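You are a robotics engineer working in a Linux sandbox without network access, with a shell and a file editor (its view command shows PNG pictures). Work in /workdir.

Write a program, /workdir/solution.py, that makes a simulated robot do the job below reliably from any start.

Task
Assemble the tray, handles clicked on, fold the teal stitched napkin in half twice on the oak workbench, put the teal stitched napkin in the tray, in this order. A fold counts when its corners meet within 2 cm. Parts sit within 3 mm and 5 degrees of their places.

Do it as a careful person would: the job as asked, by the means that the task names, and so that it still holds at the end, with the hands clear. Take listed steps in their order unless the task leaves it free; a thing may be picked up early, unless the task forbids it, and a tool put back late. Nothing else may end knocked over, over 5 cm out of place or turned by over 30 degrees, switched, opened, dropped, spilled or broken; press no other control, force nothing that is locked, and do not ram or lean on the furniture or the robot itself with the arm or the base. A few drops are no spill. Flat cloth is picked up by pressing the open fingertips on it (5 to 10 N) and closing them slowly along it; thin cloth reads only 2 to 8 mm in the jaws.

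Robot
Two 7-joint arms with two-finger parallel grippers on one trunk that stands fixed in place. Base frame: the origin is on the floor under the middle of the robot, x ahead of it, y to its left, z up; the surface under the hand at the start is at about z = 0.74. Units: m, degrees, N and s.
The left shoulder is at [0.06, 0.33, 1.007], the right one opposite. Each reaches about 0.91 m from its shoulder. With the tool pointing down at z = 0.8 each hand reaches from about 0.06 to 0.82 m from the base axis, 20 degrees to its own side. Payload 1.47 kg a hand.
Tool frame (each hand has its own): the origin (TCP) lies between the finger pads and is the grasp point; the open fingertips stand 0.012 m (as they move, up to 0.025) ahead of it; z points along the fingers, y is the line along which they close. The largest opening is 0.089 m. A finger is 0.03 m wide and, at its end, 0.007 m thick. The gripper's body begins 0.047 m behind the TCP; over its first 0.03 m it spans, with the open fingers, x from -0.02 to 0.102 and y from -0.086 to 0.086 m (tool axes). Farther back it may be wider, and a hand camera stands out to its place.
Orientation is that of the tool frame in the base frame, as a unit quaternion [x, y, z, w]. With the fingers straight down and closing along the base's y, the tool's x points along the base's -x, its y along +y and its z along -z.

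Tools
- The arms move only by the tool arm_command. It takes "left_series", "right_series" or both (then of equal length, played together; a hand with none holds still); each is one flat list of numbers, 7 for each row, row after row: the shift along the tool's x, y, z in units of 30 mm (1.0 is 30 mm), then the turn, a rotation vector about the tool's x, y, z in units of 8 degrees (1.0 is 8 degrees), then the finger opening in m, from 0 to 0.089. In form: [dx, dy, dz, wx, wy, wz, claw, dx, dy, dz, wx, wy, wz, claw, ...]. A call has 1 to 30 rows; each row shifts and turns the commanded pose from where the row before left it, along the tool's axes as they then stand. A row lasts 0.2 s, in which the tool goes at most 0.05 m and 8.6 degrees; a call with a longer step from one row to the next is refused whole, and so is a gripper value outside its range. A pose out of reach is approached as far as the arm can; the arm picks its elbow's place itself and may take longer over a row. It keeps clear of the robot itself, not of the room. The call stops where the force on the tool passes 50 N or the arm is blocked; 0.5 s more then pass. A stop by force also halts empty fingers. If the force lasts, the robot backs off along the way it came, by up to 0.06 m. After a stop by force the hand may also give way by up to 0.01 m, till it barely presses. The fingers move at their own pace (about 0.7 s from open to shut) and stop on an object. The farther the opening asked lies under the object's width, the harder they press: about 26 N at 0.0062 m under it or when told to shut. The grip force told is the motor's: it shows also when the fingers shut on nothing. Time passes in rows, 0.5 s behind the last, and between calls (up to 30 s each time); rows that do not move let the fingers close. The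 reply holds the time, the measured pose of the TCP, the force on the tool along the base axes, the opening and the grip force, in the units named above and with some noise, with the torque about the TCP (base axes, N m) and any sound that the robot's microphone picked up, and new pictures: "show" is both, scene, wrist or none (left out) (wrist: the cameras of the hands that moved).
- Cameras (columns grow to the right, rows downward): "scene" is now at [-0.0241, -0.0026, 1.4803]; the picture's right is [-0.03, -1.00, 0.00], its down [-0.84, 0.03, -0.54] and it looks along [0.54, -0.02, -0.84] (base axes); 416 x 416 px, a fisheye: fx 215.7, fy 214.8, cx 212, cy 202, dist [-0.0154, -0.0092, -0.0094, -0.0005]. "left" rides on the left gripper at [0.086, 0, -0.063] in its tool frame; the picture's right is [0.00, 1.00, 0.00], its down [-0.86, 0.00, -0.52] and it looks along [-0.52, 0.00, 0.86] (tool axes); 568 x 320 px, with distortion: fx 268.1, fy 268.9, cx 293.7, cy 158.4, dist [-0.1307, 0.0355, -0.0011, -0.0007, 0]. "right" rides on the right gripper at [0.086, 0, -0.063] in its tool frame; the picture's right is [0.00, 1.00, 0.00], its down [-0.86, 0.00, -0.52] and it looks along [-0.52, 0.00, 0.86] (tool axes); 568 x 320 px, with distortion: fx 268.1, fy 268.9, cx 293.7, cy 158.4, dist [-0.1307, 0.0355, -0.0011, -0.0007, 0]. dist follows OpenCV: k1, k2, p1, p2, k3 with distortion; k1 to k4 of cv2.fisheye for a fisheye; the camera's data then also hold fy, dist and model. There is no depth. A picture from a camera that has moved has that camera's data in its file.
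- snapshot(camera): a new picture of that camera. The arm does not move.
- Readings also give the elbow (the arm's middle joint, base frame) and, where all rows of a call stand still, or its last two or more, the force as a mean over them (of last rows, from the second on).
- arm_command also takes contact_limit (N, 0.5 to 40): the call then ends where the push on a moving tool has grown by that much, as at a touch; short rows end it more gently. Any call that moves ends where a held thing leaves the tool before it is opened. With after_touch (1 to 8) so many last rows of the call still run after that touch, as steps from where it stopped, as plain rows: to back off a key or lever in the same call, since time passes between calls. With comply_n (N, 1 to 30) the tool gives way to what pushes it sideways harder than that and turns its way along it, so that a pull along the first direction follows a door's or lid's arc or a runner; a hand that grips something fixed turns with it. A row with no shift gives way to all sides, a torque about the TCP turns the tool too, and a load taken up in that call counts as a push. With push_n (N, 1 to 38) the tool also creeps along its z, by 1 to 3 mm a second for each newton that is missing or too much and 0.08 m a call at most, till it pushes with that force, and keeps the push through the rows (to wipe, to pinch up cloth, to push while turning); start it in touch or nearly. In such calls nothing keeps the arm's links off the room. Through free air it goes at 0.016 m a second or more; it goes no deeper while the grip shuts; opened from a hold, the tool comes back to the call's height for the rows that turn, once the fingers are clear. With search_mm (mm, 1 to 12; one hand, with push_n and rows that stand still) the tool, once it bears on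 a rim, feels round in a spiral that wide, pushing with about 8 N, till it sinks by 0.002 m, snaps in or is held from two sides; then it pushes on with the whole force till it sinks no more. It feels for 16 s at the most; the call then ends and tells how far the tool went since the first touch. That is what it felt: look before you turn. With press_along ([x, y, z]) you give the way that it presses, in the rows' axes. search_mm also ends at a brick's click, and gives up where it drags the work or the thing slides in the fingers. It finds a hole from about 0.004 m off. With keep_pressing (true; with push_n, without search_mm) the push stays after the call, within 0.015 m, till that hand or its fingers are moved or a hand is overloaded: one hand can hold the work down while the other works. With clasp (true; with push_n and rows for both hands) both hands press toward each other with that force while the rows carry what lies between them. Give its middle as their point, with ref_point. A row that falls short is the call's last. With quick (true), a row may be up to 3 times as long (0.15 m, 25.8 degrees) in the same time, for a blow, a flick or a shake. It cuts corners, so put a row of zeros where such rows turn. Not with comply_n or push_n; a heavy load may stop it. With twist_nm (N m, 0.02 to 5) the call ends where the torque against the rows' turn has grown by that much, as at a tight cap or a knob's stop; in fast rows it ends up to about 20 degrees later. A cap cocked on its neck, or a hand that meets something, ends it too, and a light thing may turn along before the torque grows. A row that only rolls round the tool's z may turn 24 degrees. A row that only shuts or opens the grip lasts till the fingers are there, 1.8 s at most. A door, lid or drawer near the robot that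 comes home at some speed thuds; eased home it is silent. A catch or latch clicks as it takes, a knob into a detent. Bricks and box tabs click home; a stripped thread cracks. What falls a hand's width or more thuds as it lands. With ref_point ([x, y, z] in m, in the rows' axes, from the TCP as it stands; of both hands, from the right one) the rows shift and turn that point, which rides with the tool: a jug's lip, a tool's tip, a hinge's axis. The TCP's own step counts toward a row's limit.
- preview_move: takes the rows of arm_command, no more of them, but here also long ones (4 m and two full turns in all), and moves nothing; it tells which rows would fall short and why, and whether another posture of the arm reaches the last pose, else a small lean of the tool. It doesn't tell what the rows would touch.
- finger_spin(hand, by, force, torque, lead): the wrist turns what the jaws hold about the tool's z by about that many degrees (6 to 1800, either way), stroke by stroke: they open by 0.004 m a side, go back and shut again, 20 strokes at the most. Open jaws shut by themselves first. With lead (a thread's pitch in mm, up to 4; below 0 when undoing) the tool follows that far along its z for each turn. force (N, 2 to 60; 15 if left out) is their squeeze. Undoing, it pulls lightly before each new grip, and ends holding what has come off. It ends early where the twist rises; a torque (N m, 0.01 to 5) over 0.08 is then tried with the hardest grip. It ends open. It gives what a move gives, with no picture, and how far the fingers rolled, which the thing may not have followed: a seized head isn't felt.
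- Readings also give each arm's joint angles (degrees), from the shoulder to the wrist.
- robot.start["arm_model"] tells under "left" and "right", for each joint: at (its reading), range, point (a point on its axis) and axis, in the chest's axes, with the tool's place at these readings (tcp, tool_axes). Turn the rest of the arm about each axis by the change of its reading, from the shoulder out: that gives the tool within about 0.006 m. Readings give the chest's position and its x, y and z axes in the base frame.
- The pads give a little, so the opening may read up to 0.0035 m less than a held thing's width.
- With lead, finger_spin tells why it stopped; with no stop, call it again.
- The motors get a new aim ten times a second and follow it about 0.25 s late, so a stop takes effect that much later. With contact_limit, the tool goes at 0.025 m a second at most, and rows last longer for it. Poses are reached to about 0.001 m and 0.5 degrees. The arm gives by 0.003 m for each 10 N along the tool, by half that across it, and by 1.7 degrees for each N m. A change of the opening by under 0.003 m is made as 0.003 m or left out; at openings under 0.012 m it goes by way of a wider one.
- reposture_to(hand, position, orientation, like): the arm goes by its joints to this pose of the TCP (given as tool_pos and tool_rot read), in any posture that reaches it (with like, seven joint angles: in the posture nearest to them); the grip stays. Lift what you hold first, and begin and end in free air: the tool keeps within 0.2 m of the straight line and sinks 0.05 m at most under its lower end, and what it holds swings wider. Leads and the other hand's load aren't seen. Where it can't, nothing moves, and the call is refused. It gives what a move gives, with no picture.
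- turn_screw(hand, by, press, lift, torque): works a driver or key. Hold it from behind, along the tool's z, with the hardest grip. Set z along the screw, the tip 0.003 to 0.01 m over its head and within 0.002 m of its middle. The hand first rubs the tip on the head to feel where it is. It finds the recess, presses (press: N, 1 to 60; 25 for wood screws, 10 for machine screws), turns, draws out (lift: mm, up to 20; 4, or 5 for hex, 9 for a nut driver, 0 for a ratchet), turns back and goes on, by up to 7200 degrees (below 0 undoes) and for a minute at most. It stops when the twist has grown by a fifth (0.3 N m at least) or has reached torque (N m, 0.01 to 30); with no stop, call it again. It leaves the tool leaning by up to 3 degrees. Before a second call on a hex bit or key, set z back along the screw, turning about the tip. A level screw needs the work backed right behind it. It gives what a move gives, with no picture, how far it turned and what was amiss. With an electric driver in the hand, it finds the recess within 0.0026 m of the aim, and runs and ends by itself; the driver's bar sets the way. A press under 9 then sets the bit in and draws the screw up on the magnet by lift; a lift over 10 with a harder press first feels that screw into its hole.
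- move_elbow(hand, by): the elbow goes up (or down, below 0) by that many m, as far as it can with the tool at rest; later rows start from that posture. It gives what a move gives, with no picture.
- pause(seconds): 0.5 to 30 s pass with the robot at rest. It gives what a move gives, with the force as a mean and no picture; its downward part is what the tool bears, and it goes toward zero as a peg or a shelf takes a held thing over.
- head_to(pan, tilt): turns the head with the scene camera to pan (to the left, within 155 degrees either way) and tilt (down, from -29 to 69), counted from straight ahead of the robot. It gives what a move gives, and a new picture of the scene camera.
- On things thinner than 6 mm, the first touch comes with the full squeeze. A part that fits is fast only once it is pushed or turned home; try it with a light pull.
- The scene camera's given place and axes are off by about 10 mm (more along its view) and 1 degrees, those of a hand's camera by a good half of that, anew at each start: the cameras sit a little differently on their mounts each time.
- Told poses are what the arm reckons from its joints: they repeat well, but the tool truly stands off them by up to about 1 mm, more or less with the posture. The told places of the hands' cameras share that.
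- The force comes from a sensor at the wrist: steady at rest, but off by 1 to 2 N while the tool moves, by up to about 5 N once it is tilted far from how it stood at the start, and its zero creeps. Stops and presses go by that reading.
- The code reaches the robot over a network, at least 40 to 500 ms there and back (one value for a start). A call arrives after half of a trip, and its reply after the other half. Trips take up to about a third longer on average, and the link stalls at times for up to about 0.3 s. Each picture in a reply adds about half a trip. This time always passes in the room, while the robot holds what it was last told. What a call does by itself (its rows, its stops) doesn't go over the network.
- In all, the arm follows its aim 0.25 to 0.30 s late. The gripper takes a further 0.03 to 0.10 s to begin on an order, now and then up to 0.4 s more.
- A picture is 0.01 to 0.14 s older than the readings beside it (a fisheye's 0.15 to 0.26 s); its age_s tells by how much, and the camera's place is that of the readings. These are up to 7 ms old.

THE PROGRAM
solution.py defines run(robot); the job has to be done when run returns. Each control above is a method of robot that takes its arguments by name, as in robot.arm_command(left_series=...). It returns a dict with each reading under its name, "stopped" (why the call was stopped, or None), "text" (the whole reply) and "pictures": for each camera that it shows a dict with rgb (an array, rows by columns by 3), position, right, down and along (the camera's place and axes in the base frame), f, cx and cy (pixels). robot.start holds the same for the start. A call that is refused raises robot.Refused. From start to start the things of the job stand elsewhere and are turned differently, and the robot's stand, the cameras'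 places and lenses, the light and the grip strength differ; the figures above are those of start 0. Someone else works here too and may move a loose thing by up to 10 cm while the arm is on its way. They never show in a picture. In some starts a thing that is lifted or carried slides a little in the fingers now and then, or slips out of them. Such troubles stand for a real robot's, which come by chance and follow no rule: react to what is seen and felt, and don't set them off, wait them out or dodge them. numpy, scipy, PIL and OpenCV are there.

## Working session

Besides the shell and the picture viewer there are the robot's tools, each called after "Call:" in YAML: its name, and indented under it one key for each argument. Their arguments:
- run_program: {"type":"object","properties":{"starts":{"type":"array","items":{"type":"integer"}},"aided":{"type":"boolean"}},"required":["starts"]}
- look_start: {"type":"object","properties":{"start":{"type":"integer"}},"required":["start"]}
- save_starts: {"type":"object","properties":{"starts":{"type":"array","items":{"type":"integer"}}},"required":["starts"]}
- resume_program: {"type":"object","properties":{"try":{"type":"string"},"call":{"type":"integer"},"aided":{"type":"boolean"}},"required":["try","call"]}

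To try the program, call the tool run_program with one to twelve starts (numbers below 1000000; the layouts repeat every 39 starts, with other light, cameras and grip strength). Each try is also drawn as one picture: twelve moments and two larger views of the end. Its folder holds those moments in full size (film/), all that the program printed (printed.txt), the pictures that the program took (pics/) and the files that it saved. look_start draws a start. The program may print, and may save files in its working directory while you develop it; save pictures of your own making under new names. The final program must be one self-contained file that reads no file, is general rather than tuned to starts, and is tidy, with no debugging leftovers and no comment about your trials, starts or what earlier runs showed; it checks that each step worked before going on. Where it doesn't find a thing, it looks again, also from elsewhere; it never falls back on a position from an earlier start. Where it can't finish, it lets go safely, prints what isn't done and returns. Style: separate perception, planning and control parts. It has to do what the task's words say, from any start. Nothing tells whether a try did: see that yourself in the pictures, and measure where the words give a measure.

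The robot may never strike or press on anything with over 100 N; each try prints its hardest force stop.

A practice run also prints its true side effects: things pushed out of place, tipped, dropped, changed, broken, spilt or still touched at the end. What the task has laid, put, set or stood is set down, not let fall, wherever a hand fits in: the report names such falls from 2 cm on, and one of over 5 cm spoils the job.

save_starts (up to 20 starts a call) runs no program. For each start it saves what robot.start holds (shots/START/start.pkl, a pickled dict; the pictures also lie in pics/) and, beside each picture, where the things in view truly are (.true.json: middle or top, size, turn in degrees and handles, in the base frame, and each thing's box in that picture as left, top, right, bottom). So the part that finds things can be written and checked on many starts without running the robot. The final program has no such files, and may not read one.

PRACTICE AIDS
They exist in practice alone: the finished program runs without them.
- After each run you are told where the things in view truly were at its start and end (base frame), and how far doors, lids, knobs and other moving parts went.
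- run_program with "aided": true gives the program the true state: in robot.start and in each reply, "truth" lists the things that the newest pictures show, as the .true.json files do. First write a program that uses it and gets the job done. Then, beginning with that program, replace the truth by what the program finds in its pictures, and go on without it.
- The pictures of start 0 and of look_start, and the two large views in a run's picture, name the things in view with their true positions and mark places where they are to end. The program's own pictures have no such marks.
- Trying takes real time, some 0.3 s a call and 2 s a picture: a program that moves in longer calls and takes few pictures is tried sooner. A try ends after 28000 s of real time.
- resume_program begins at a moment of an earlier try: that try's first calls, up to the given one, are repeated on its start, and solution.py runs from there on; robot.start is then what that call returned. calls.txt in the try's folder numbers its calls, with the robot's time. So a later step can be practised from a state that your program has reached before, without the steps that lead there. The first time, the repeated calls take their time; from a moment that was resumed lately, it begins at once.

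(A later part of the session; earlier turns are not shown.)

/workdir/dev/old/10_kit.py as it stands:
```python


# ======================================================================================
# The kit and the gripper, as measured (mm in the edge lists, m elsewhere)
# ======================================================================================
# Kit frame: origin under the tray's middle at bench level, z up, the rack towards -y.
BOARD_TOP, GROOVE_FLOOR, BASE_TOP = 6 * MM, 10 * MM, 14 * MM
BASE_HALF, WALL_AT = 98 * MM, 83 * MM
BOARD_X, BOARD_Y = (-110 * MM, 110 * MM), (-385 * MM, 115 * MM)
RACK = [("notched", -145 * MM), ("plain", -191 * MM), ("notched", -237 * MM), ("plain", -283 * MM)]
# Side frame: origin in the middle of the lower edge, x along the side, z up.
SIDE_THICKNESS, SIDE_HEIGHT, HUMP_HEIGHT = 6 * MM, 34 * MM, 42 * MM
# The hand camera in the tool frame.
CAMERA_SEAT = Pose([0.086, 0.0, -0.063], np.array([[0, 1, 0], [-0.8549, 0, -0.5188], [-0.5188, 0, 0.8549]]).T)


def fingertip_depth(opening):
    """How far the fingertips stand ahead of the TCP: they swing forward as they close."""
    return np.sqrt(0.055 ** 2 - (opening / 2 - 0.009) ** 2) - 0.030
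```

```bash
cd /workdir && wc -l src/*.py && cat src/00_head.py src/10_kit.py
```

```text
   160 src/00_head.py
   112 src/10_kit.py
   216 src/20_camera.py
   374 src/30_find.py
    82 src/35_cloth.py
   258 src/40_plan.py
    62 src/45_cloth_plan.py
   217 src/50_control.py
   457 src/60_tray.py
   281 src/70_napkin.py
    24 src/90_run.py
  2243 total
"""Assemble the napkin tray, click its handles on, fold the napkin twice and lay it in the tray.

Lengths are in metres and angles in degrees; the outlines of parts are listed in millimetres.
"""
import functools
import itertools

import cv2
import numpy as np
from scipy.ndimage import map_coordinates
from scipy.optimize import least_squares
from scipy.spatial.transform import Rotation

MM = 0.001
X, Y, Z = np.eye(3)
RANDOM = np.random.default_rng(0)


class Failed(Exception):
    """The job cannot go on."""


class Mishap(Exception):
    """One attempt at a step went wrong; the step may be tried again."""


# ======================================================================================
# Geometry
# ======================================================================================
def length(v):
    return np.linalg.norm(v, axis=-1)


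def unit(v):
    return np.asarray(v, float) / np.maximum(length(v), 1e-12)[..., None]


def rotation(vector):
    return cv2.Rodrigues(np.asarray(vector, float))[0]


def rotation_vector(matrix):
    return Rotation.from_matrix(matrix).as_rotvec()


def turn(axis, degrees):
    return rotation(unit(axis) * np.radians(degrees))


def wrap(degrees):
    return (degrees + 180.0) % 360.0 - 180.0


def heading(v):
    return np.degrees(np.arctan2(v[1], v[0]))


def direction(degrees):
    return np.array([np.cos(np.radians(degrees)), np.sin(np.radians(degrees)), 0.0])


def angle_between(a, b):
    return np.degrees(np.arccos(np.clip(unit(a) @ unit(b), -1.0, 1.0)))


def at_level(point, z):
    return np.array([point[0], point[1], z])


class Pose:
    """A rigid frame: position p and axes R (columns)."""

    def __init__(self, p=(0, 0, 0), R=np.eye(3)):
        self.p, self.R = np.array(p, float), np.array(R, float)

    def __matmul__(self, other):
        return Pose(self.p + self.R @ other.p, self.R @ other.R)

    def __call__(self, points):
        return np.asarray(points, float) @ self.R.T + self.p

    def inv(self):
        return Pose(-self.R.T @ self.p, self.R.T)

    def shifted(self, shift):
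        return Pose(self.p + shift, self.R)

    def raised(self, height):
        return self.shifted(Z * height)

    def turned(self, axis, degrees, about=None):
        about = self.p if about is None else about
        R = turn(axis, degrees)
        return Pose(about + R @ (self.p - about), R @ self.R)

    def nudged(self, six):
        """This pose after a small shift and turn given in its own axes."""
        return self @ Pose(six[:3], rotation(six[3:6]))

    def reversed(self):
        """This pose turned half round about its own z."""
        return Pose(self.p, self.R * [-1, -1, 1])

    def upright(self):
        return Pose(self.p, turn(Z, self.yaw))

    @property
    def yaw(self):
        return heading(self.R[:, 0])

    @property
    def tilt(self):
        return angle_between(self.R[:, 2], Z)


def tool_axes(facing, pitch=0.0):
    """Fingers down, the camera's side towards `facing`; pitch swings the fingertips that way."""
    return turn(Z, facing) @ np.diag([1.0, -1.0, -1.0]) @ turn(Y, pitch)


class Box:
    """A solid block between two corners (mm) of a frame."""

    def __init__(self, frame, corner, opposite):
        corner, opposite = np.array(corner) * MM, np.array(opposite) * MM
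        self.pose, self.half = frame @ Pose((corner + opposite) / 2), np.abs(opposite - corner) / 2
        self.to_own, extent = self.pose.inv(), np.abs(self.pose.R) @ self.half
        self.low, self.high = self.pose.p - extent, self.pose.p + extent

    def distance(self, points):
        """How far the points are outside the block; below zero inside it."""
        excess = np.abs(self.to_own(points)) - self.half
        return length(np.maximum(excess, 0.0)) + np.minimum(excess.max(-1), 0.0)

    def hides(self, eye, points):
        start = self.to_own(eye)
        step = self.to_own(points) - start
        step[np.abs(step) < 1e-9] = 1e-9
        near, far = (-self.half - start) / step, (self.half - start) / step
        enter, leave = np.minimum(near, far).max(-1), np.maximum(near, far).min(-1)
        return (enter < leave) & (enter > 0) & ((1 - enter) * length(step) > 2 * MM)

    def skin(self, spacing):
        ticks = [np.linspace(-h, h, int(np.ceil(2 * h / spacing)) + 1) for h in self.half]
        grid = np.stack(np.meshgrid(*ticks), -1).reshape(-1, 3)
        return self.pose(grid[(np.abs(grid) > self.half - 1e-9).any(1)])


def hidden_by(boxes, eye, points):
    hidden = np.zeros(np.shape(points)[:-1], bool)
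    for box in boxes:
        hidden |= box.hides(eye, points)
    return hidden


def keeps_clear(points, boxes, margin):
    """Whether all the points are at least the margin away from all the boxes."""
    low, high = points.min(0) - margin, points.max(0) + margin
    return not any((box.low < high).all() and (box.high > low).all() and box.distance(points).min() < margin
                   for box in boxes)


# ======================================================================================
# Models of the gripper and of the tray kit
# ======================================================================================
BENCH_LEVEL = 0.74
WIDE_OPEN = 0.089
CAMERA_SEAT = Pose([0.086, 0.0, -0.063], np.array([[0, 1, 0], [-0.8549, 0, -0.5188], [-0.5188, 0, 0.8549]]).T)


def fingertip_depth(opening):
    """How far the fingertips stand ahead of the TCP: they swing forward as they close."""
    return np.sqrt(0.055 ** 2 - (opening / 2 - 0.009) ** 2) - 0.030


def finger_boxes(tool, opening):
    tip, inner = fingertip_depth(opening) / MM, opening / 2 / MM
    steps = [(15, 7, tip, tip - 17), (15, 11.5, tip - 17, tip - 40), (17, 25, tip - 40, tip - 57), (19, 38, tip - 57, -47)]
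    return [Box(tool, (-half, side * inner, front), (half, side * (inner + thickness), back))
            for half, thickness, front, back in steps for side in (-1, 1)]


def body_boxes(tool):
    return [Box(tool, (-20, -86, -47), (20, 86, -77)), Box(tool, (20, -50, -47), (106, 50, -90)),
            Box(tool, (-48, -60, -77), (55, 60, -270))]


@functools.lru_cache(maxsize=64)
def gripper_outline(opening):
    """Points on the gripper's surface, in the tool frame."""
    return np.concatenate([box.skin(5 * MM) for box in finger_boxes(Pose(), opening)]
                          + [box.skin(20 * MM) for box in body_boxes(Pose())])


class Part:
    """A side or a handle. Its frame: the middle of its lower edge, x along it, z up."""

    SHAPES = {
        "plain side": [((-98, -3, 0), (98, 3, 34))],
        "notched side": [((-98, -3, 0), (98, 3, 34)), ((22.5, -3, 34), (46, 3, 42)), ((-46, -3, 34), (-22.5, 3, 42))],
        "handle": [((-22, -5, 0), (22, 5, 14)), ((14.5, -2.5, 14), (19.5, 2.5, 33)),
                   ((-19.5, -2.5, 14), (-14.5, 2.5, 33)), ((-17, -2.5, 30.5), (17, 2.5, 35.5))]}

    def __init__(self, kind, pose, place=None):
        self.kind, self.pose, self.place = kind, pose, place
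        self.fitted = self.held = self.clicked = False
        self.outline = np.concatenate([box.skin(6 * MM) for box in self.boxes(Pose())])
        self.thickness = 10 * MM if kind == "handle" else 6 * MM
        self.centre = Z * 17 * MM

    def boxes(self, pose=None):
        return [Box(pose or self.pose, *corners) for corners in self.SHAPES[self.kind]]

    @property
    def middle(self):
        return self.pose(self.centre)


class Kit:
    """The parts board with all that is on it. Its frame: under the tray's middle, the rack towards -y."""

    BOARD, BASE = ((-110, -385, 0), (110, 115, 6)), ((-106, -106, 6), (106, 106, 14))
    RACK, LEVELS = (-145, -191, -237, -283), (0, 6, 10, 14)
    FLOOR, WALL_AT, WALL_TOP = 14 * MM, 83 * MM, 44 * MM
    SEATS = (Pose([0, 0.083, 0.034]), Pose([0, -0.083, 0.034]))

    def __init__(self, pose):
        self.pose, self.handles = pose, []
        orders = [("plain side", self.RACK[1], 90), ("plain side", self.RACK[3], -90),
                  ("notched side", self.RACK[0], 180), ("notched side", self.RACK[2], 0)]
        self.sides = [Part(kind, pose @ Pose([0, y * MM, 6 * MM]),
                           Pose(R=turn(Z, yaw)) @ Pose([0, -self.WALL_AT, 10 * MM])) for kind, y, yaw in orders]

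    @property
    def level(self):
        return self.pose.p[2]

    @property
    def parts(self):
        return self.sides + self.handles

    def move_to(self, pose):
        """Take a new estimate of the frame; what rests on the board goes with it."""
        board, change, self.pose = Box(self.pose, *self.BOARD), pose @ self.pose.inv(), pose
        for part in self.parts:
            if not part.held and board.distance(at_level(part.middle, self.level)) < 5 * MM:
                part.pose = change @ part.pose

    def floors(self):
        bench = Box(Pose([0, 0, self.level]), (-2000, -2000, -200), (2000, 2000, 0))
        return [bench, Box(self.pose, *self.BOARD), Box(self.pose, *self.BASE)]

    def floor_under(self, points):
        """The level of the bench, the board or the base under each point."""
        x, y, _ = np.moveaxis(self.pose.inv()(points) / MM, -1, 0)
        on_base, on_board = np.maximum(np.abs(x), np.abs(y)) < 96, (np.abs(x) < 108) & (y > -383) & (y < 113)
        return self.level + np.select([on_base, on_board], [14, 6], 0) * MM

    def settled(self, part, pose):
        """The pose, lifted out of the floor under it if it sinks in a little."""
        points = pose(part.outline)
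        return pose.raised(np.clip((self.floor_under(points) - points[:, 2]).max(), 0.0, 2.5 * MM))

    def uprights(self, without=None):
        blocks = [((47 * a, y + 3.6 * b, 6), (63 * a, y + 8.8 * b, 18))
                  for y in self.RACK for a in (-1, 1) for b in (-1, 1)]
        pegs = [((32 * a, -338, 6), (64 * a, -332, 22)) for a in (-1, 1)]
        return ([Box(self.pose, *corners) for corners in blocks + pegs]
                + [box for part in self.parts if part is not without for box in part.boxes()])

    def solids(self, without=None):
        return self.floors() + self.uprights(without)
```

```bash
cd /workdir && cat src/30_find.py
```

```text
# ======================================================================================
# Perception: the kit and its sides
# ======================================================================================
def best_match(view, image, centre, half, yaws, pattern, reach, step):
    """Where, within `half` of the centre, a flat pattern fits the image best; gives its score and frame."""
    seen, points = view.from_above(image, centre, half + reach, step)
    ticks = np.arange(-reach, reach + step / 2, step)
    grid = ticks[:, None, None] * X + ticks[None, :, None] * Y
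    fits = []
    for yaw in yaws:
        scores = cv2.matchTemplate(seen, pattern(grid @ turn(Z, yaw)).astype(np.float32), cv2.TM_CCORR)
        row, column = np.array(np.unravel_index(np.argmax(scores), scores.shape)) + len(ticks) // 2
        fits.append((scores.max(), Pose(points[row, column], turn(Z, yaw))))
    return max(fits, key=lambda fit: fit[0])


def spot_kit(view, centre, half, yaws):
    """A first estimate of the kit's frame from the blue board round the brown base, or None."""
    def pattern(points):
        off_board = Box(Pose(), *Kit.BOARD).distance(points + Z * 3 * MM)
        base = np.abs(points).max(-1) < 0.098
        bare, beyond = (off_board < 0) & ~base, (off_board >= 0) & (off_board < 0.04)
        return bare / bare.sum() - 0.5 * base / base.sum() - beyond / beyond.sum()

    _, blue, light = view.colours()
    board = ramp(blue, 0.08, 0.24) * ramp(light, -1.5, -1.0) * ramp(light, 0.55, 0.3)
    score, pose = best_match(view, board, at_level(centre, BENCH_LEVEL + 8 * MM), half, yaws, pattern, 0.42, 4 * MM)
    return pose.raised(-8 * MM) if score > 0.3 else None


def spot_grooves(view, guess, half):
    """The kit's frame as this view alone shows it, from the dark grooves of the base."""
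    def pattern(points):
        x, y = np.abs(points[..., 0]), np.abs(points[..., 1])
        off = np.where(np.minimum(x, y) < 0.075, np.abs(np.maximum(x, y) - Kit.WALL_AT), 1.0)
        floor, rim = off < 3 * MM, (off > 4 * MM) & (off < 10 * MM)
        return floor / floor.sum() - rim / rim.sum()

    size = int(14 * MM * view.pixels_per_metre(guess.p)) | 1
    dark = cv2.morphologyEx(view.logs[..., 0], cv2.MORPH_BLACKHAT, np.ones((size, size)))
    yaws = guess.yaw + np.arange(-7.5, 8, 1.5)
    return best_match(view, np.minimum(dark, 0.5), guess(Z * Kit.FLOOR), half, yaws, pattern, 0.105, MM)[1].raised(-Kit.FLOOR)


def groove_segments():
    for at, rim in itertools.product((-83, 83), (-1, 1)):
        yield (-76, at + 3.25 * rim, 14), (76, at + 3.25 * rim, 14), (0, -rim, 0)
        yield (at + 3.25 * rim, -76, 14), (at + 3.25 * rim, 76, 14), (-rim, 0, 0)


def top_segments(kind):
    """The rim of a side's upper face."""
    if kind == "plain side":
        runs, ends = [(0, 34, 78.5, 34), (87.5, 34, 97, 34)], [(79.7, 1), (86.3, -1), (98, 1)]
    else:
        runs, ends = [(0, 34, 21, 34), (24, 42, 34, 42), (60, 34, 97, 34)], [(98, 1)]
    for way in (-1, 1):
        for (x0, z0, x1, z1), rim in itertools.product(runs, (-1, 1)):
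            yield (way * x0, 3 * rim, z0), (way * x1, 3 * rim, z1), (0, rim, 0)
        for x, out in ends:
            yield (way * x, -1.5, 34), (way * x, 1.5, 34), (way * out, 0, 0)
        if kind == "notched side":
            yield (way * 22.5, -1.5, 42), (way * 22.5, 1.5, 42), (-way, 0, 0)


def pad_segments(opening, rear=-14.7, tip=10.0):
    """The rims of the wide-open finger pads that stand out against the bench."""
    for y in (-opening / 2 / MM, opening / 2 / MM):
        yield (rear, y, -9), (rear, y, 6), (1, 0, 0)
        yield (-10, y, tip), (9, y, tip), (0, 0, -1)


GROOVES = Edges(groove_segments())
SIDE_TOPS = {kind: Edges(top_segments(kind)) for kind in ("plain side", "notched side")}


def calibrate(views, kit, doubt):
    """Find how the camera sits on its mount, together with the kit's frame, from the grooves and the open fingers.

    `doubt` tells how far off the kit's frame may be in x, y, z (mm) and yaw.
    """
    lens, solids, pads = views[0].lens, kit.uprights(), Edges(pad_segments(views[0].opening), 0.5 * MM)
    scale, x = np.r_[[6 * MM] * 3, [0.012] * 3, np.array(doubt[:3]) * MM, np.radians(doubt[3])], np.zeros(10)

    def frame(x):
        return kit.pose.nudged(np.r_[x[6:9] * scale[6:9], 0.0, 0.0, x[9] * scale[9]])

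    def misfit(x):
        error = x[:6] * scale[:6]
        return np.concatenate([edge_misfit(view, frame(x), match, error) for view, match in zip(views, grooves)]
                              + [edge_misfit(view, view.tool, match, error) for view, match in zip(views, fingers)])

    lens.error = np.zeros(6)
    guess = spot_grooves(views[0], kit.pose, 0.04)
    grooves, fingers = [GROOVES.match(view, spot_grooves(view, guess, 0.028), 6) for view in views], []
    x = least_squares(lambda x: np.r_[misfit(x) / 2, x], x, max_nfev=10).x
    for span in (8, 5, 3, 2, 1.5):
        lens.error = x[:6] * scale[:6]
        grooves = [GROOVES.match(view, frame(x), min(span, 5), solids) for view in views]
        fingers = [pads.match(view, view.tool, span + 2) for view in views]
        x = least_squares(lambda x: np.r_[softened(misfit(x), span / 3) / 0.5, x], x, max_nfev=8).x
    lens.error = x[:6] * scale[:6]
    return frame(x), (np.abs(misfit(x)) < 1.0).sum() / sum(match[3] for match in grooves + fingers)


def free_bench(view, level):
    """Points of the bench, each with its distance from whatever is not bare bench."""
    red, blue, _ = view.colours()
    bare, points = view.from_above(np.hypot(red, blue) < 0.12, np.array([0.5, 0.0, level]), 0.6, 5 * MM)
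    bare = cv2.medianBlur((bare > 0.5).astype(np.uint8), 3)
    return points.reshape(-1, 3), cv2.distanceTransform(bare, cv2.DIST_L2, 5).ravel() * 5 * MM


def fit_tray(views, kit, radius):
    """The tray's frame from its free grooves and the walls that stand in the others."""
    walls = [side for side in kit.sides if side.fitted]
    feet = [kit.pose.inv()(side.pose.p) for side in kit.sides]
    segments = [(a, b, out) for a, b, out in groove_segments()
                if all(length(foot - np.add(a, b) * MM / 2) > 0.014 for foot in feet)]
    for side in walls:
        segments += [(side.place(np.array(a) * MM) / MM, side.place(np.array(b) * MM) / MM, side.place.R @ out)
                     for a, b, out in top_segments(side.kind)]
    loose = [box for part in kit.parts if not part.fitted for box in part.boxes()]

    def solids(pose):
        return loose + [box for part in kit.parts if part.fitted for box in part.boxes(pose @ part.place)]
    return Edges(segments).fit_near(views, kit.pose, (4, 4, 0.05, 0.01, 0.01, 2.5), solids, radius)


def fit_standing_side(views, side, kit):
    """The pose of a side that stands about where it is thought to, and the share of its edges that are found."""
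    solids, edges = kit.uprights(side), SIDE_TOPS[side.kind]
    pose, share = edges.fit_near(views, side.pose.upright(), (5, 4, 3, 0.01, 2, 3), lambda at: solids + side.boxes(at), 0.013)
    floor = min(kit.level + np.array(Kit.LEVELS) * MM, key=lambda level: abs(level - MM - pose.p[2]))
    if pose.tilt < 0.8 and abs(floor - MM - pose.p[2]) < 2.5 * MM:
        standing = Pose(at_level(pose.p, floor), pose.upright().R)
        pose, _ = edges.fit(views, standing, (2, 2, 0.01, 0.01, 0.01, 1), lambda at: solids + side.boxes(at), (3, 2))
    return with_foot_in_groove(pose, kit), share


def with_foot_in_groove(pose, kit):
    """A side whose top is beside a groove, and too low for it to stand on the base, leans out of that groove."""
    foot = kit.pose.inv() @ pose
    across = foot.p @ foot.R[:, 1]
    lean = np.sign(across) * Kit.WALL_AT - across
    if length(foot.p[:2]) < 0.105 and foot.p[2] < Kit.FLOOR - 2 * MM and 3.5 * MM < abs(lean) < 0.017:
        return pose.turned(pose.R[:, 0], np.degrees(np.arcsin(lean / 0.034)), pose(Z * 0.034))
    return pose


def side_outline(kind):
    """Points round both faces of a side, and the direction of its edge at each."""
    if kind == "plain side":
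        corners = [(0, 0), (98, 0), (98, 34), (86.3, 34), (86.3, 17), (79.7, 17), (79.7, 34), (0, 34)]
    else:
        corners = [(0, 0), (79.7, 0), (79.7, 17), (86.3, 17), (86.3, 0), (98, 0), (98, 34), (58, 34), (35, 42),
                   (22.5, 42), (22.5, 34), (0, 34)]
    points, along = [], []
    for (a, b), way, y in itertools.product(zip(corners, corners[1:]), (-1, 1), (-3, 3)):
        a, b = (np.array([way * x, y, z]) * MM for x, z in (a, b))
        count = int(np.ceil(length(b - a) / 0.021))
        points += [a + (b - a) * (k + 0.5) / count for k in range(count)]
        along += [unit(b - a)] * count
    return np.array(points), np.array(along)


class EdgeField:
    """The edges (with their directions as doubled angles) and the pale wood in a view that nothing known accounts for."""

    def __init__(self, view, kit, without):
        self.view = view
        red, blue, light = view.colours()
        slopes = [cv2.Sobel(image, cv2.CV_32F, 1, 0) + 1j * cv2.Sobel(image, cv2.CV_32F, 0, 1)
                  for image in (cv2.GaussianBlur(channel, (0, 0), 0.7) for channel in (light, blue - red))]
        doubled = -sum(slope ** 2 for slope in slopes)
        self.raw = doubled / (np.abs(doubled) + 8 * np.median(np.abs(doubled)))
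        self.known = grown((light > 0.25) & (blue > 0.2), 3)
        self.known[:3] = self.known[-3:] = self.known[:, :3] = self.known[:, -3:] = True
        for box in [*kit.uprights(without), *view.fingers]:
            self.known |= grown(view.silhouette(box), 3 if box in view.fingers else 1)
        foreign = np.maximum(ramp(red + blue, 0.06, 0.13), ramp(blue - red, 0.15, 0.3))
        on_board = ~grown(1 - view.silhouette(Box(kit.pose, *Kit.BOARD)), 2)
        self.wood = cv2.GaussianBlur(np.where(self.known, 0.0, on_board * (1 - foreign) - foreign), (0, 0), 1.0)
        lines = [(a, b) for a, b, _ in groove_segments()] + [
            edge for (x, y0, y1, z) in ((110, -385, 115, 3), (98, -98, 98, 10), (103, -103, 103, 10))
            for edge in itertools.pairwise([(x, y0, z), (x, y1, z), (-x, y1, z), (-x, y0, z), (x, y0, z)])]
        drawn = np.zeros(self.known.shape, np.uint8)
        for a, b in lines:
            cv2.polylines(drawn, [np.round(view.project(kit.pose(np.linspace(a, b, 20) * MM))).astype(np.int32)], False, 1, 5)
        self.known |= drawn > 0
        self.smooth(1.0)

    def smooth(self, blur):
        free = np.where(self.known, 0, self.raw)
        self.field = cv2.GaussianBlur(free.real, (0, 0), blur) + 1j * cv2.GaussianBlur(free.imag, (0, 0), blur)

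    def support(self, points, ahead):
        """How strongly the view shows an edge at each point, running towards the point ahead of it."""
        pixels = self.view.project(points)
        step = (self.view.project(ahead) - pixels) @ [1, 1j]
        return (self.at(self.field, pixels) * np.conj(step / (np.abs(step) + 1e-9)) ** 2).real

    def woodiness(self, points):
        """1 where the view shows pale wood in front of the board, -1 where it shows board or base, else 0."""
        return self.at(self.wood, self.view.project(points))

    def at(self, image, pixels):
        column, row = np.moveaxis(np.clip(np.round(pixels), 0, [self.view.width - 1, self.view.height - 1]).astype(int), -1, 0)
        return image[row, column]

    def lines(self, count, level):
        """Random lines in space that would show as the view's straight edges: a point and a direction for each."""
        self.smooth(4.0)
        weights = np.abs(self.field).ravel().astype(float) ** 4 * np.abs(self.raw.ravel()) + 1e-15
        row, column = np.unravel_index(RANDOM.choice(len(weights), count, p=weights / weights.sum()), self.field.shape)
        angle, pixels = np.angle(self.field[row, column]) / 2, np.c_[column, row].astype(float)
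        points = self.view.on_level(pixels, level + RANDOM.uniform(0.0, 0.065, count))
        across = np.cross(points - self.view.eye, self.view.rays(pixels + np.c_[np.cos(angle), np.sin(angle)]))
        pitch = RANDOM.normal(0.0, 0.12, count) * RANDOM.integers(0, 2, count)
        return points, unit(unit(np.cross(across, Z)) + pitch[:, None] * unit(np.cross(across, np.cross(across, Z))))


def find_side(views, side, kit):
    """The pose of a side that lies or leans in any way, and how well the views show it."""
    fields, count = [EdgeField(view, kit, side) for view in views], 8000
    points, along = side_outline(side.kind)
    starts, ways = (np.concatenate(v) for v in zip(*(field.lines(count, kit.level) for field in fields)))
    level = unit(np.cross(Z, ways))
    rolls = Rotation.from_rotvec(RANDOM.uniform(-2.0, 2.0, (len(ways), 1)) * X).as_matrix()
    axes = np.stack([ways, level, np.cross(ways, level)], -1) @ rolls
    positions = starts - np.einsum("nij,nj->ni", axes, RANDOM.choice(points[np.abs(along[:, 0]) > 0.99], len(ways)))
    face = np.array(list(itertools.product((-93, -70, -45, -15, 15, 45, 70, 93), [0], (5, 29)))) * MM
    chosen = slice(None, None, 3)

    def score(positions, axes):
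        here, ahead, inside = (placed(model, positions, axes) for model in (points[chosen], (points + MM * along)[chosen], face))
        sunk = np.maximum((kit.floor_under(inside) - inside[..., 2]).max(1), kit.level - MM - here[..., 2].min(1))
        shown = sum(field.support(here, ahead).mean(1) + 0.4 * field.woodiness(inside).mean(1) for field in fields)
        return shown / len(fields) - 20 * np.maximum(sunk, 0.0)

    for field in fields:
        field.smooth(2.5)
    poses = search_poses(score, positions, axes, np.array([12, 2, 2]) * MM, np.array([20, 1.5, 1.5]), rounds=4)[:20]
    poses += [pose.turned(pose.R[:, 0], 180, pose(side.centre)) for pose in poses]
    chosen = slice(None)
    for field in fields:
        field.smooth(0.8)
    positions, axes = np.array([pose.p for pose in poses]), np.array([pose.R for pose in poses])
    best = search_poses(score, positions, axes, np.array([6, 2, 2]) * MM, np.array([12, 1, 1]), rounds=10)[0]
    return laid_flat(side, best, kit), score(best.p[None], best.R[None])[0]


def laid_flat(side, pose, kit):
    """The pose of a side made exact, if it shows as lying on one level floor."""
    points, face = pose(side.outline), pose.R[:, 1] * np.sign(pose.R[2, 1])
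    floor = kit.floor_under(points).max()
    if np.abs(points[:, 2] - floor - 3 * MM).max() > 6.5 * MM or kit.floor_under(pose(side.centre)) < floor:
        return kit.settled(side, pose)
    pose = pose.turned(np.cross(face, Z), angle_between(face, Z), pose(side.centre))
    return pose.raised(floor + 3 * MM - pose.p[2])


# ======================================================================================
# Perception: the handles
# ======================================================================================
CLIP_CORNERS = np.array(list(itertools.product((-22, 22), (-5, 5), (0, 14)))) * MM
BAIL_LINE = np.array([(way * x, 0, z) for way in (-1, 1)
                      for x, z in [(17, 13), (17, 27), (16.2, 30), (14, 32.2), (11, 33)][::-way]]) * MM
BAIL_RADIUS = 2.5 * MM
HANDLE_POINTS = np.array([(x, y, z) for x in (-20, -10, 0, 10, 20) for y, z in ((-3, 2.5), (3, 2.5), (0, 12))]
                         + [(x, 0, z) for x in (-17, 17) for z in (18, 23, 28)]
                         + [(x, 0, 33) for x in (-12, -6, 0, 6, 12)]) * MM


def brass(view):
    """How yellow each pixel is, from 0 (no more than wood) to 1."""
    _, blue, light = view.colours()
    return ramp((1 - np.exp(blue)) / (0.35 + 0.5 * np.exp(-light)), 0.12, 0.30)


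def spot_handles(view, level):
    """Where the view shows patches of brass."""
    count, _, sizes, centres = cv2.connectedComponentsWithStats((brass(view) > 0.6).astype(np.uint8))
    spots = [(view.on_level(centres[k], level), sizes[k, cv2.CC_STAT_AREA]) for k in range(1, count)]
    return [point for point, area in sorted(spots, key=lambda spot: -spot[1])
            if area / view.pixels_per_metre(point) ** 2 > 70e-6 and 0.1 < point[0] < 1.1 and abs(point[1]) < 1.0]


def handle_cover(view, pose, pixels):
    """How much of each pixel a handle at this pose would fill."""
    corners = view.project(pose(CLIP_CORNERS))
    hull = corners[cv2.convexHull(corners.astype(np.float32), returnPoints=False)[:, 0]]
    sides = unit(np.roll(hull, -1, 0) - hull)
    normals = np.c_[sides[:, 1], -sides[:, 0]]
    normals *= np.sign(((hull - hull.mean(0)) * normals).sum(1))[:, None]
    outside = (pixels @ normals.T - (hull * normals).sum(1)).max(1)
    line, radius = view.project(pose(BAIL_LINE)), BAIL_RADIUS * view.pixels_per_metre(pose(Z * 0.025))
    for a, b in zip(line, line[1:]):
        t = np.clip((pixels - a) @ (b - a) / max((b - a) @ (b - a), 1e-9), 0.0, 1.0)
        outside = np.minimum(outside, length(pixels - a - t[:, None] * (b - a)) - radius)
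    return 0.5 - 0.5 * np.tanh(outside / 1.2)


class BrassPatch:
    """The brass that one view shows round a point, and where something else may hide it."""

    def __init__(self, view, centre, solids, others=(), radius=0.045):
        self.view, self.scale = view, view.pixels_per_metre(centre)
        self.stride = max(1, round(MM * self.scale))
        ticks = np.arange(-int(radius * self.scale), int(radius * self.scale) + 1, self.stride)
        grid = np.stack(np.meshgrid(ticks, ticks), -1) + np.round(view.project(centre))
        self.corner, inside = grid[0, 0], view.inside(grid, 0)
        shown = sample(brass(view), grid) * inside
        behind = view.eye + view.rays(grid) * (length(centre - view.eye) + 0.012)
        unsure = hidden_by([*solids, *view.fingers], view.eye, behind) | (sample(view.colours()[2], grid) < -1.5)
        unsure = grown(unsure, 1) & (shown < 0.6) | ~inside
        for other in others:
            unsure |= handle_cover(view, other, grid.reshape(-1, 2)).reshape(unsure.shape) > 0.1
        lit = (shown > 0.6) & ~unsure
        near = grown(lit, 5) & ~unsure
        self.lit, self.pixels, self.shown = grid[lit], grid[near], shown[near]
        self.samples = self.lit[::max(1, len(self.lit) // 24)]
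        self.map = np.pad(cv2.GaussianBlur(np.where(unsure, 0.45, shown), (0, 0), 1.3)[1:-1, 1:-1], 1)

    def agreement(self, points):
        """For each set of model points: how well it lies on the brass, and how much of the brass it explains."""
        pixels = (self.view.project(points) - self.corner).astype(np.float32)
        cells = np.clip(np.round(pixels / self.stride).astype(int), 0, len(self.map) - 1)
        samples = (self.samples - self.corner).astype(np.float32)
        squares = ((pixels ** 2).sum(-1)[..., None] - 2 * pixels @ samples.T).min(1) + (samples ** 2).sum(1)
        explained = ramp(np.sqrt(np.abs(squares)) / self.scale, 9 * MM, 3.5 * MM).sum(1) / max(len(samples), 1)
        return self.map[cells[..., 1], cells[..., 0]].mean(1) + explained

    def misfit(self, pose):
        return handle_cover(self.view, pose, self.pixels) - self.shown


def fit_handle(patches, guess, doubt=(8, 8, 8, 25, 25, 25)):
    """The pose near the guess whose outline fits the brass, and the share of the outline that is filled."""
    scale = np.r_[np.array(doubt[:3]) * MM, np.radians(doubt[3:])]
    x = least_squares(lambda x: np.concatenate([patch.misfit(guess.nudged(x * scale)) for patch in patches] + [x]),
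                      np.zeros(6), max_nfev=15, ftol=1e-3).x
    pose = guess.nudged(x * scale)
    cover = np.concatenate([handle_cover(patch.view, pose, patch.pixels) for patch in patches])
    shown = np.concatenate([patch.shown for patch in patches])
    return pose, np.minimum(cover, shown).sum() / max(cover.sum(), 100.0), np.sum((cover - shown) ** 2)


def find_handle(views, centre, kit, others=(), without=None):
    """The pose of a handle that lies in any way near the centre, or None."""
    solids = [box for box in kit.uprights(without) if not any(box.distance(o.p) < 0.03 for o in others)]
    patches = [BrassPatch(view, centre, solids, others) for view in views]
    richest = max(patches, key=lambda patch: len(patch.lit))
    if len(richest.lit) < 40:
        return None
    count = 20000
    axes = Rotation.random(count, random_state=RANDOM).as_matrix()
    seen = richest.view.on_level(RANDOM.choice(richest.lit, count), centre[2] + RANDOM.uniform(-0.012, 0.018, count))
    positions = seen - np.einsum("nij,nj->ni", axes, RANDOM.choice(HANDLE_POINTS, count))

    def score(positions, axes):
        points = placed(HANDLE_POINTS, positions, axes)
        sunk = np.maximum(kit.level - points[..., 2].min(1), 0.0)
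        return sum(patch.agreement(points) for patch in patches) / len(patches) - 30 * sunk

    choices = []
    for pose in search_poses(score, positions, axes, 3 * MM, 12.0):
        if len(choices) < 4 and all(angle_between(pose.R[:, 2], other.R[:, 2]) > 25
                                    or abs(pose.R[:, 0] @ other.R[:, 0]) < 0.9 for other in choices):
            choices.append(pose)
    pose, share, _ = min((fit_handle(patches, choice) for choice in choices), key=lambda fit: fit[2])
    return pose if share > 0.75 else None
```

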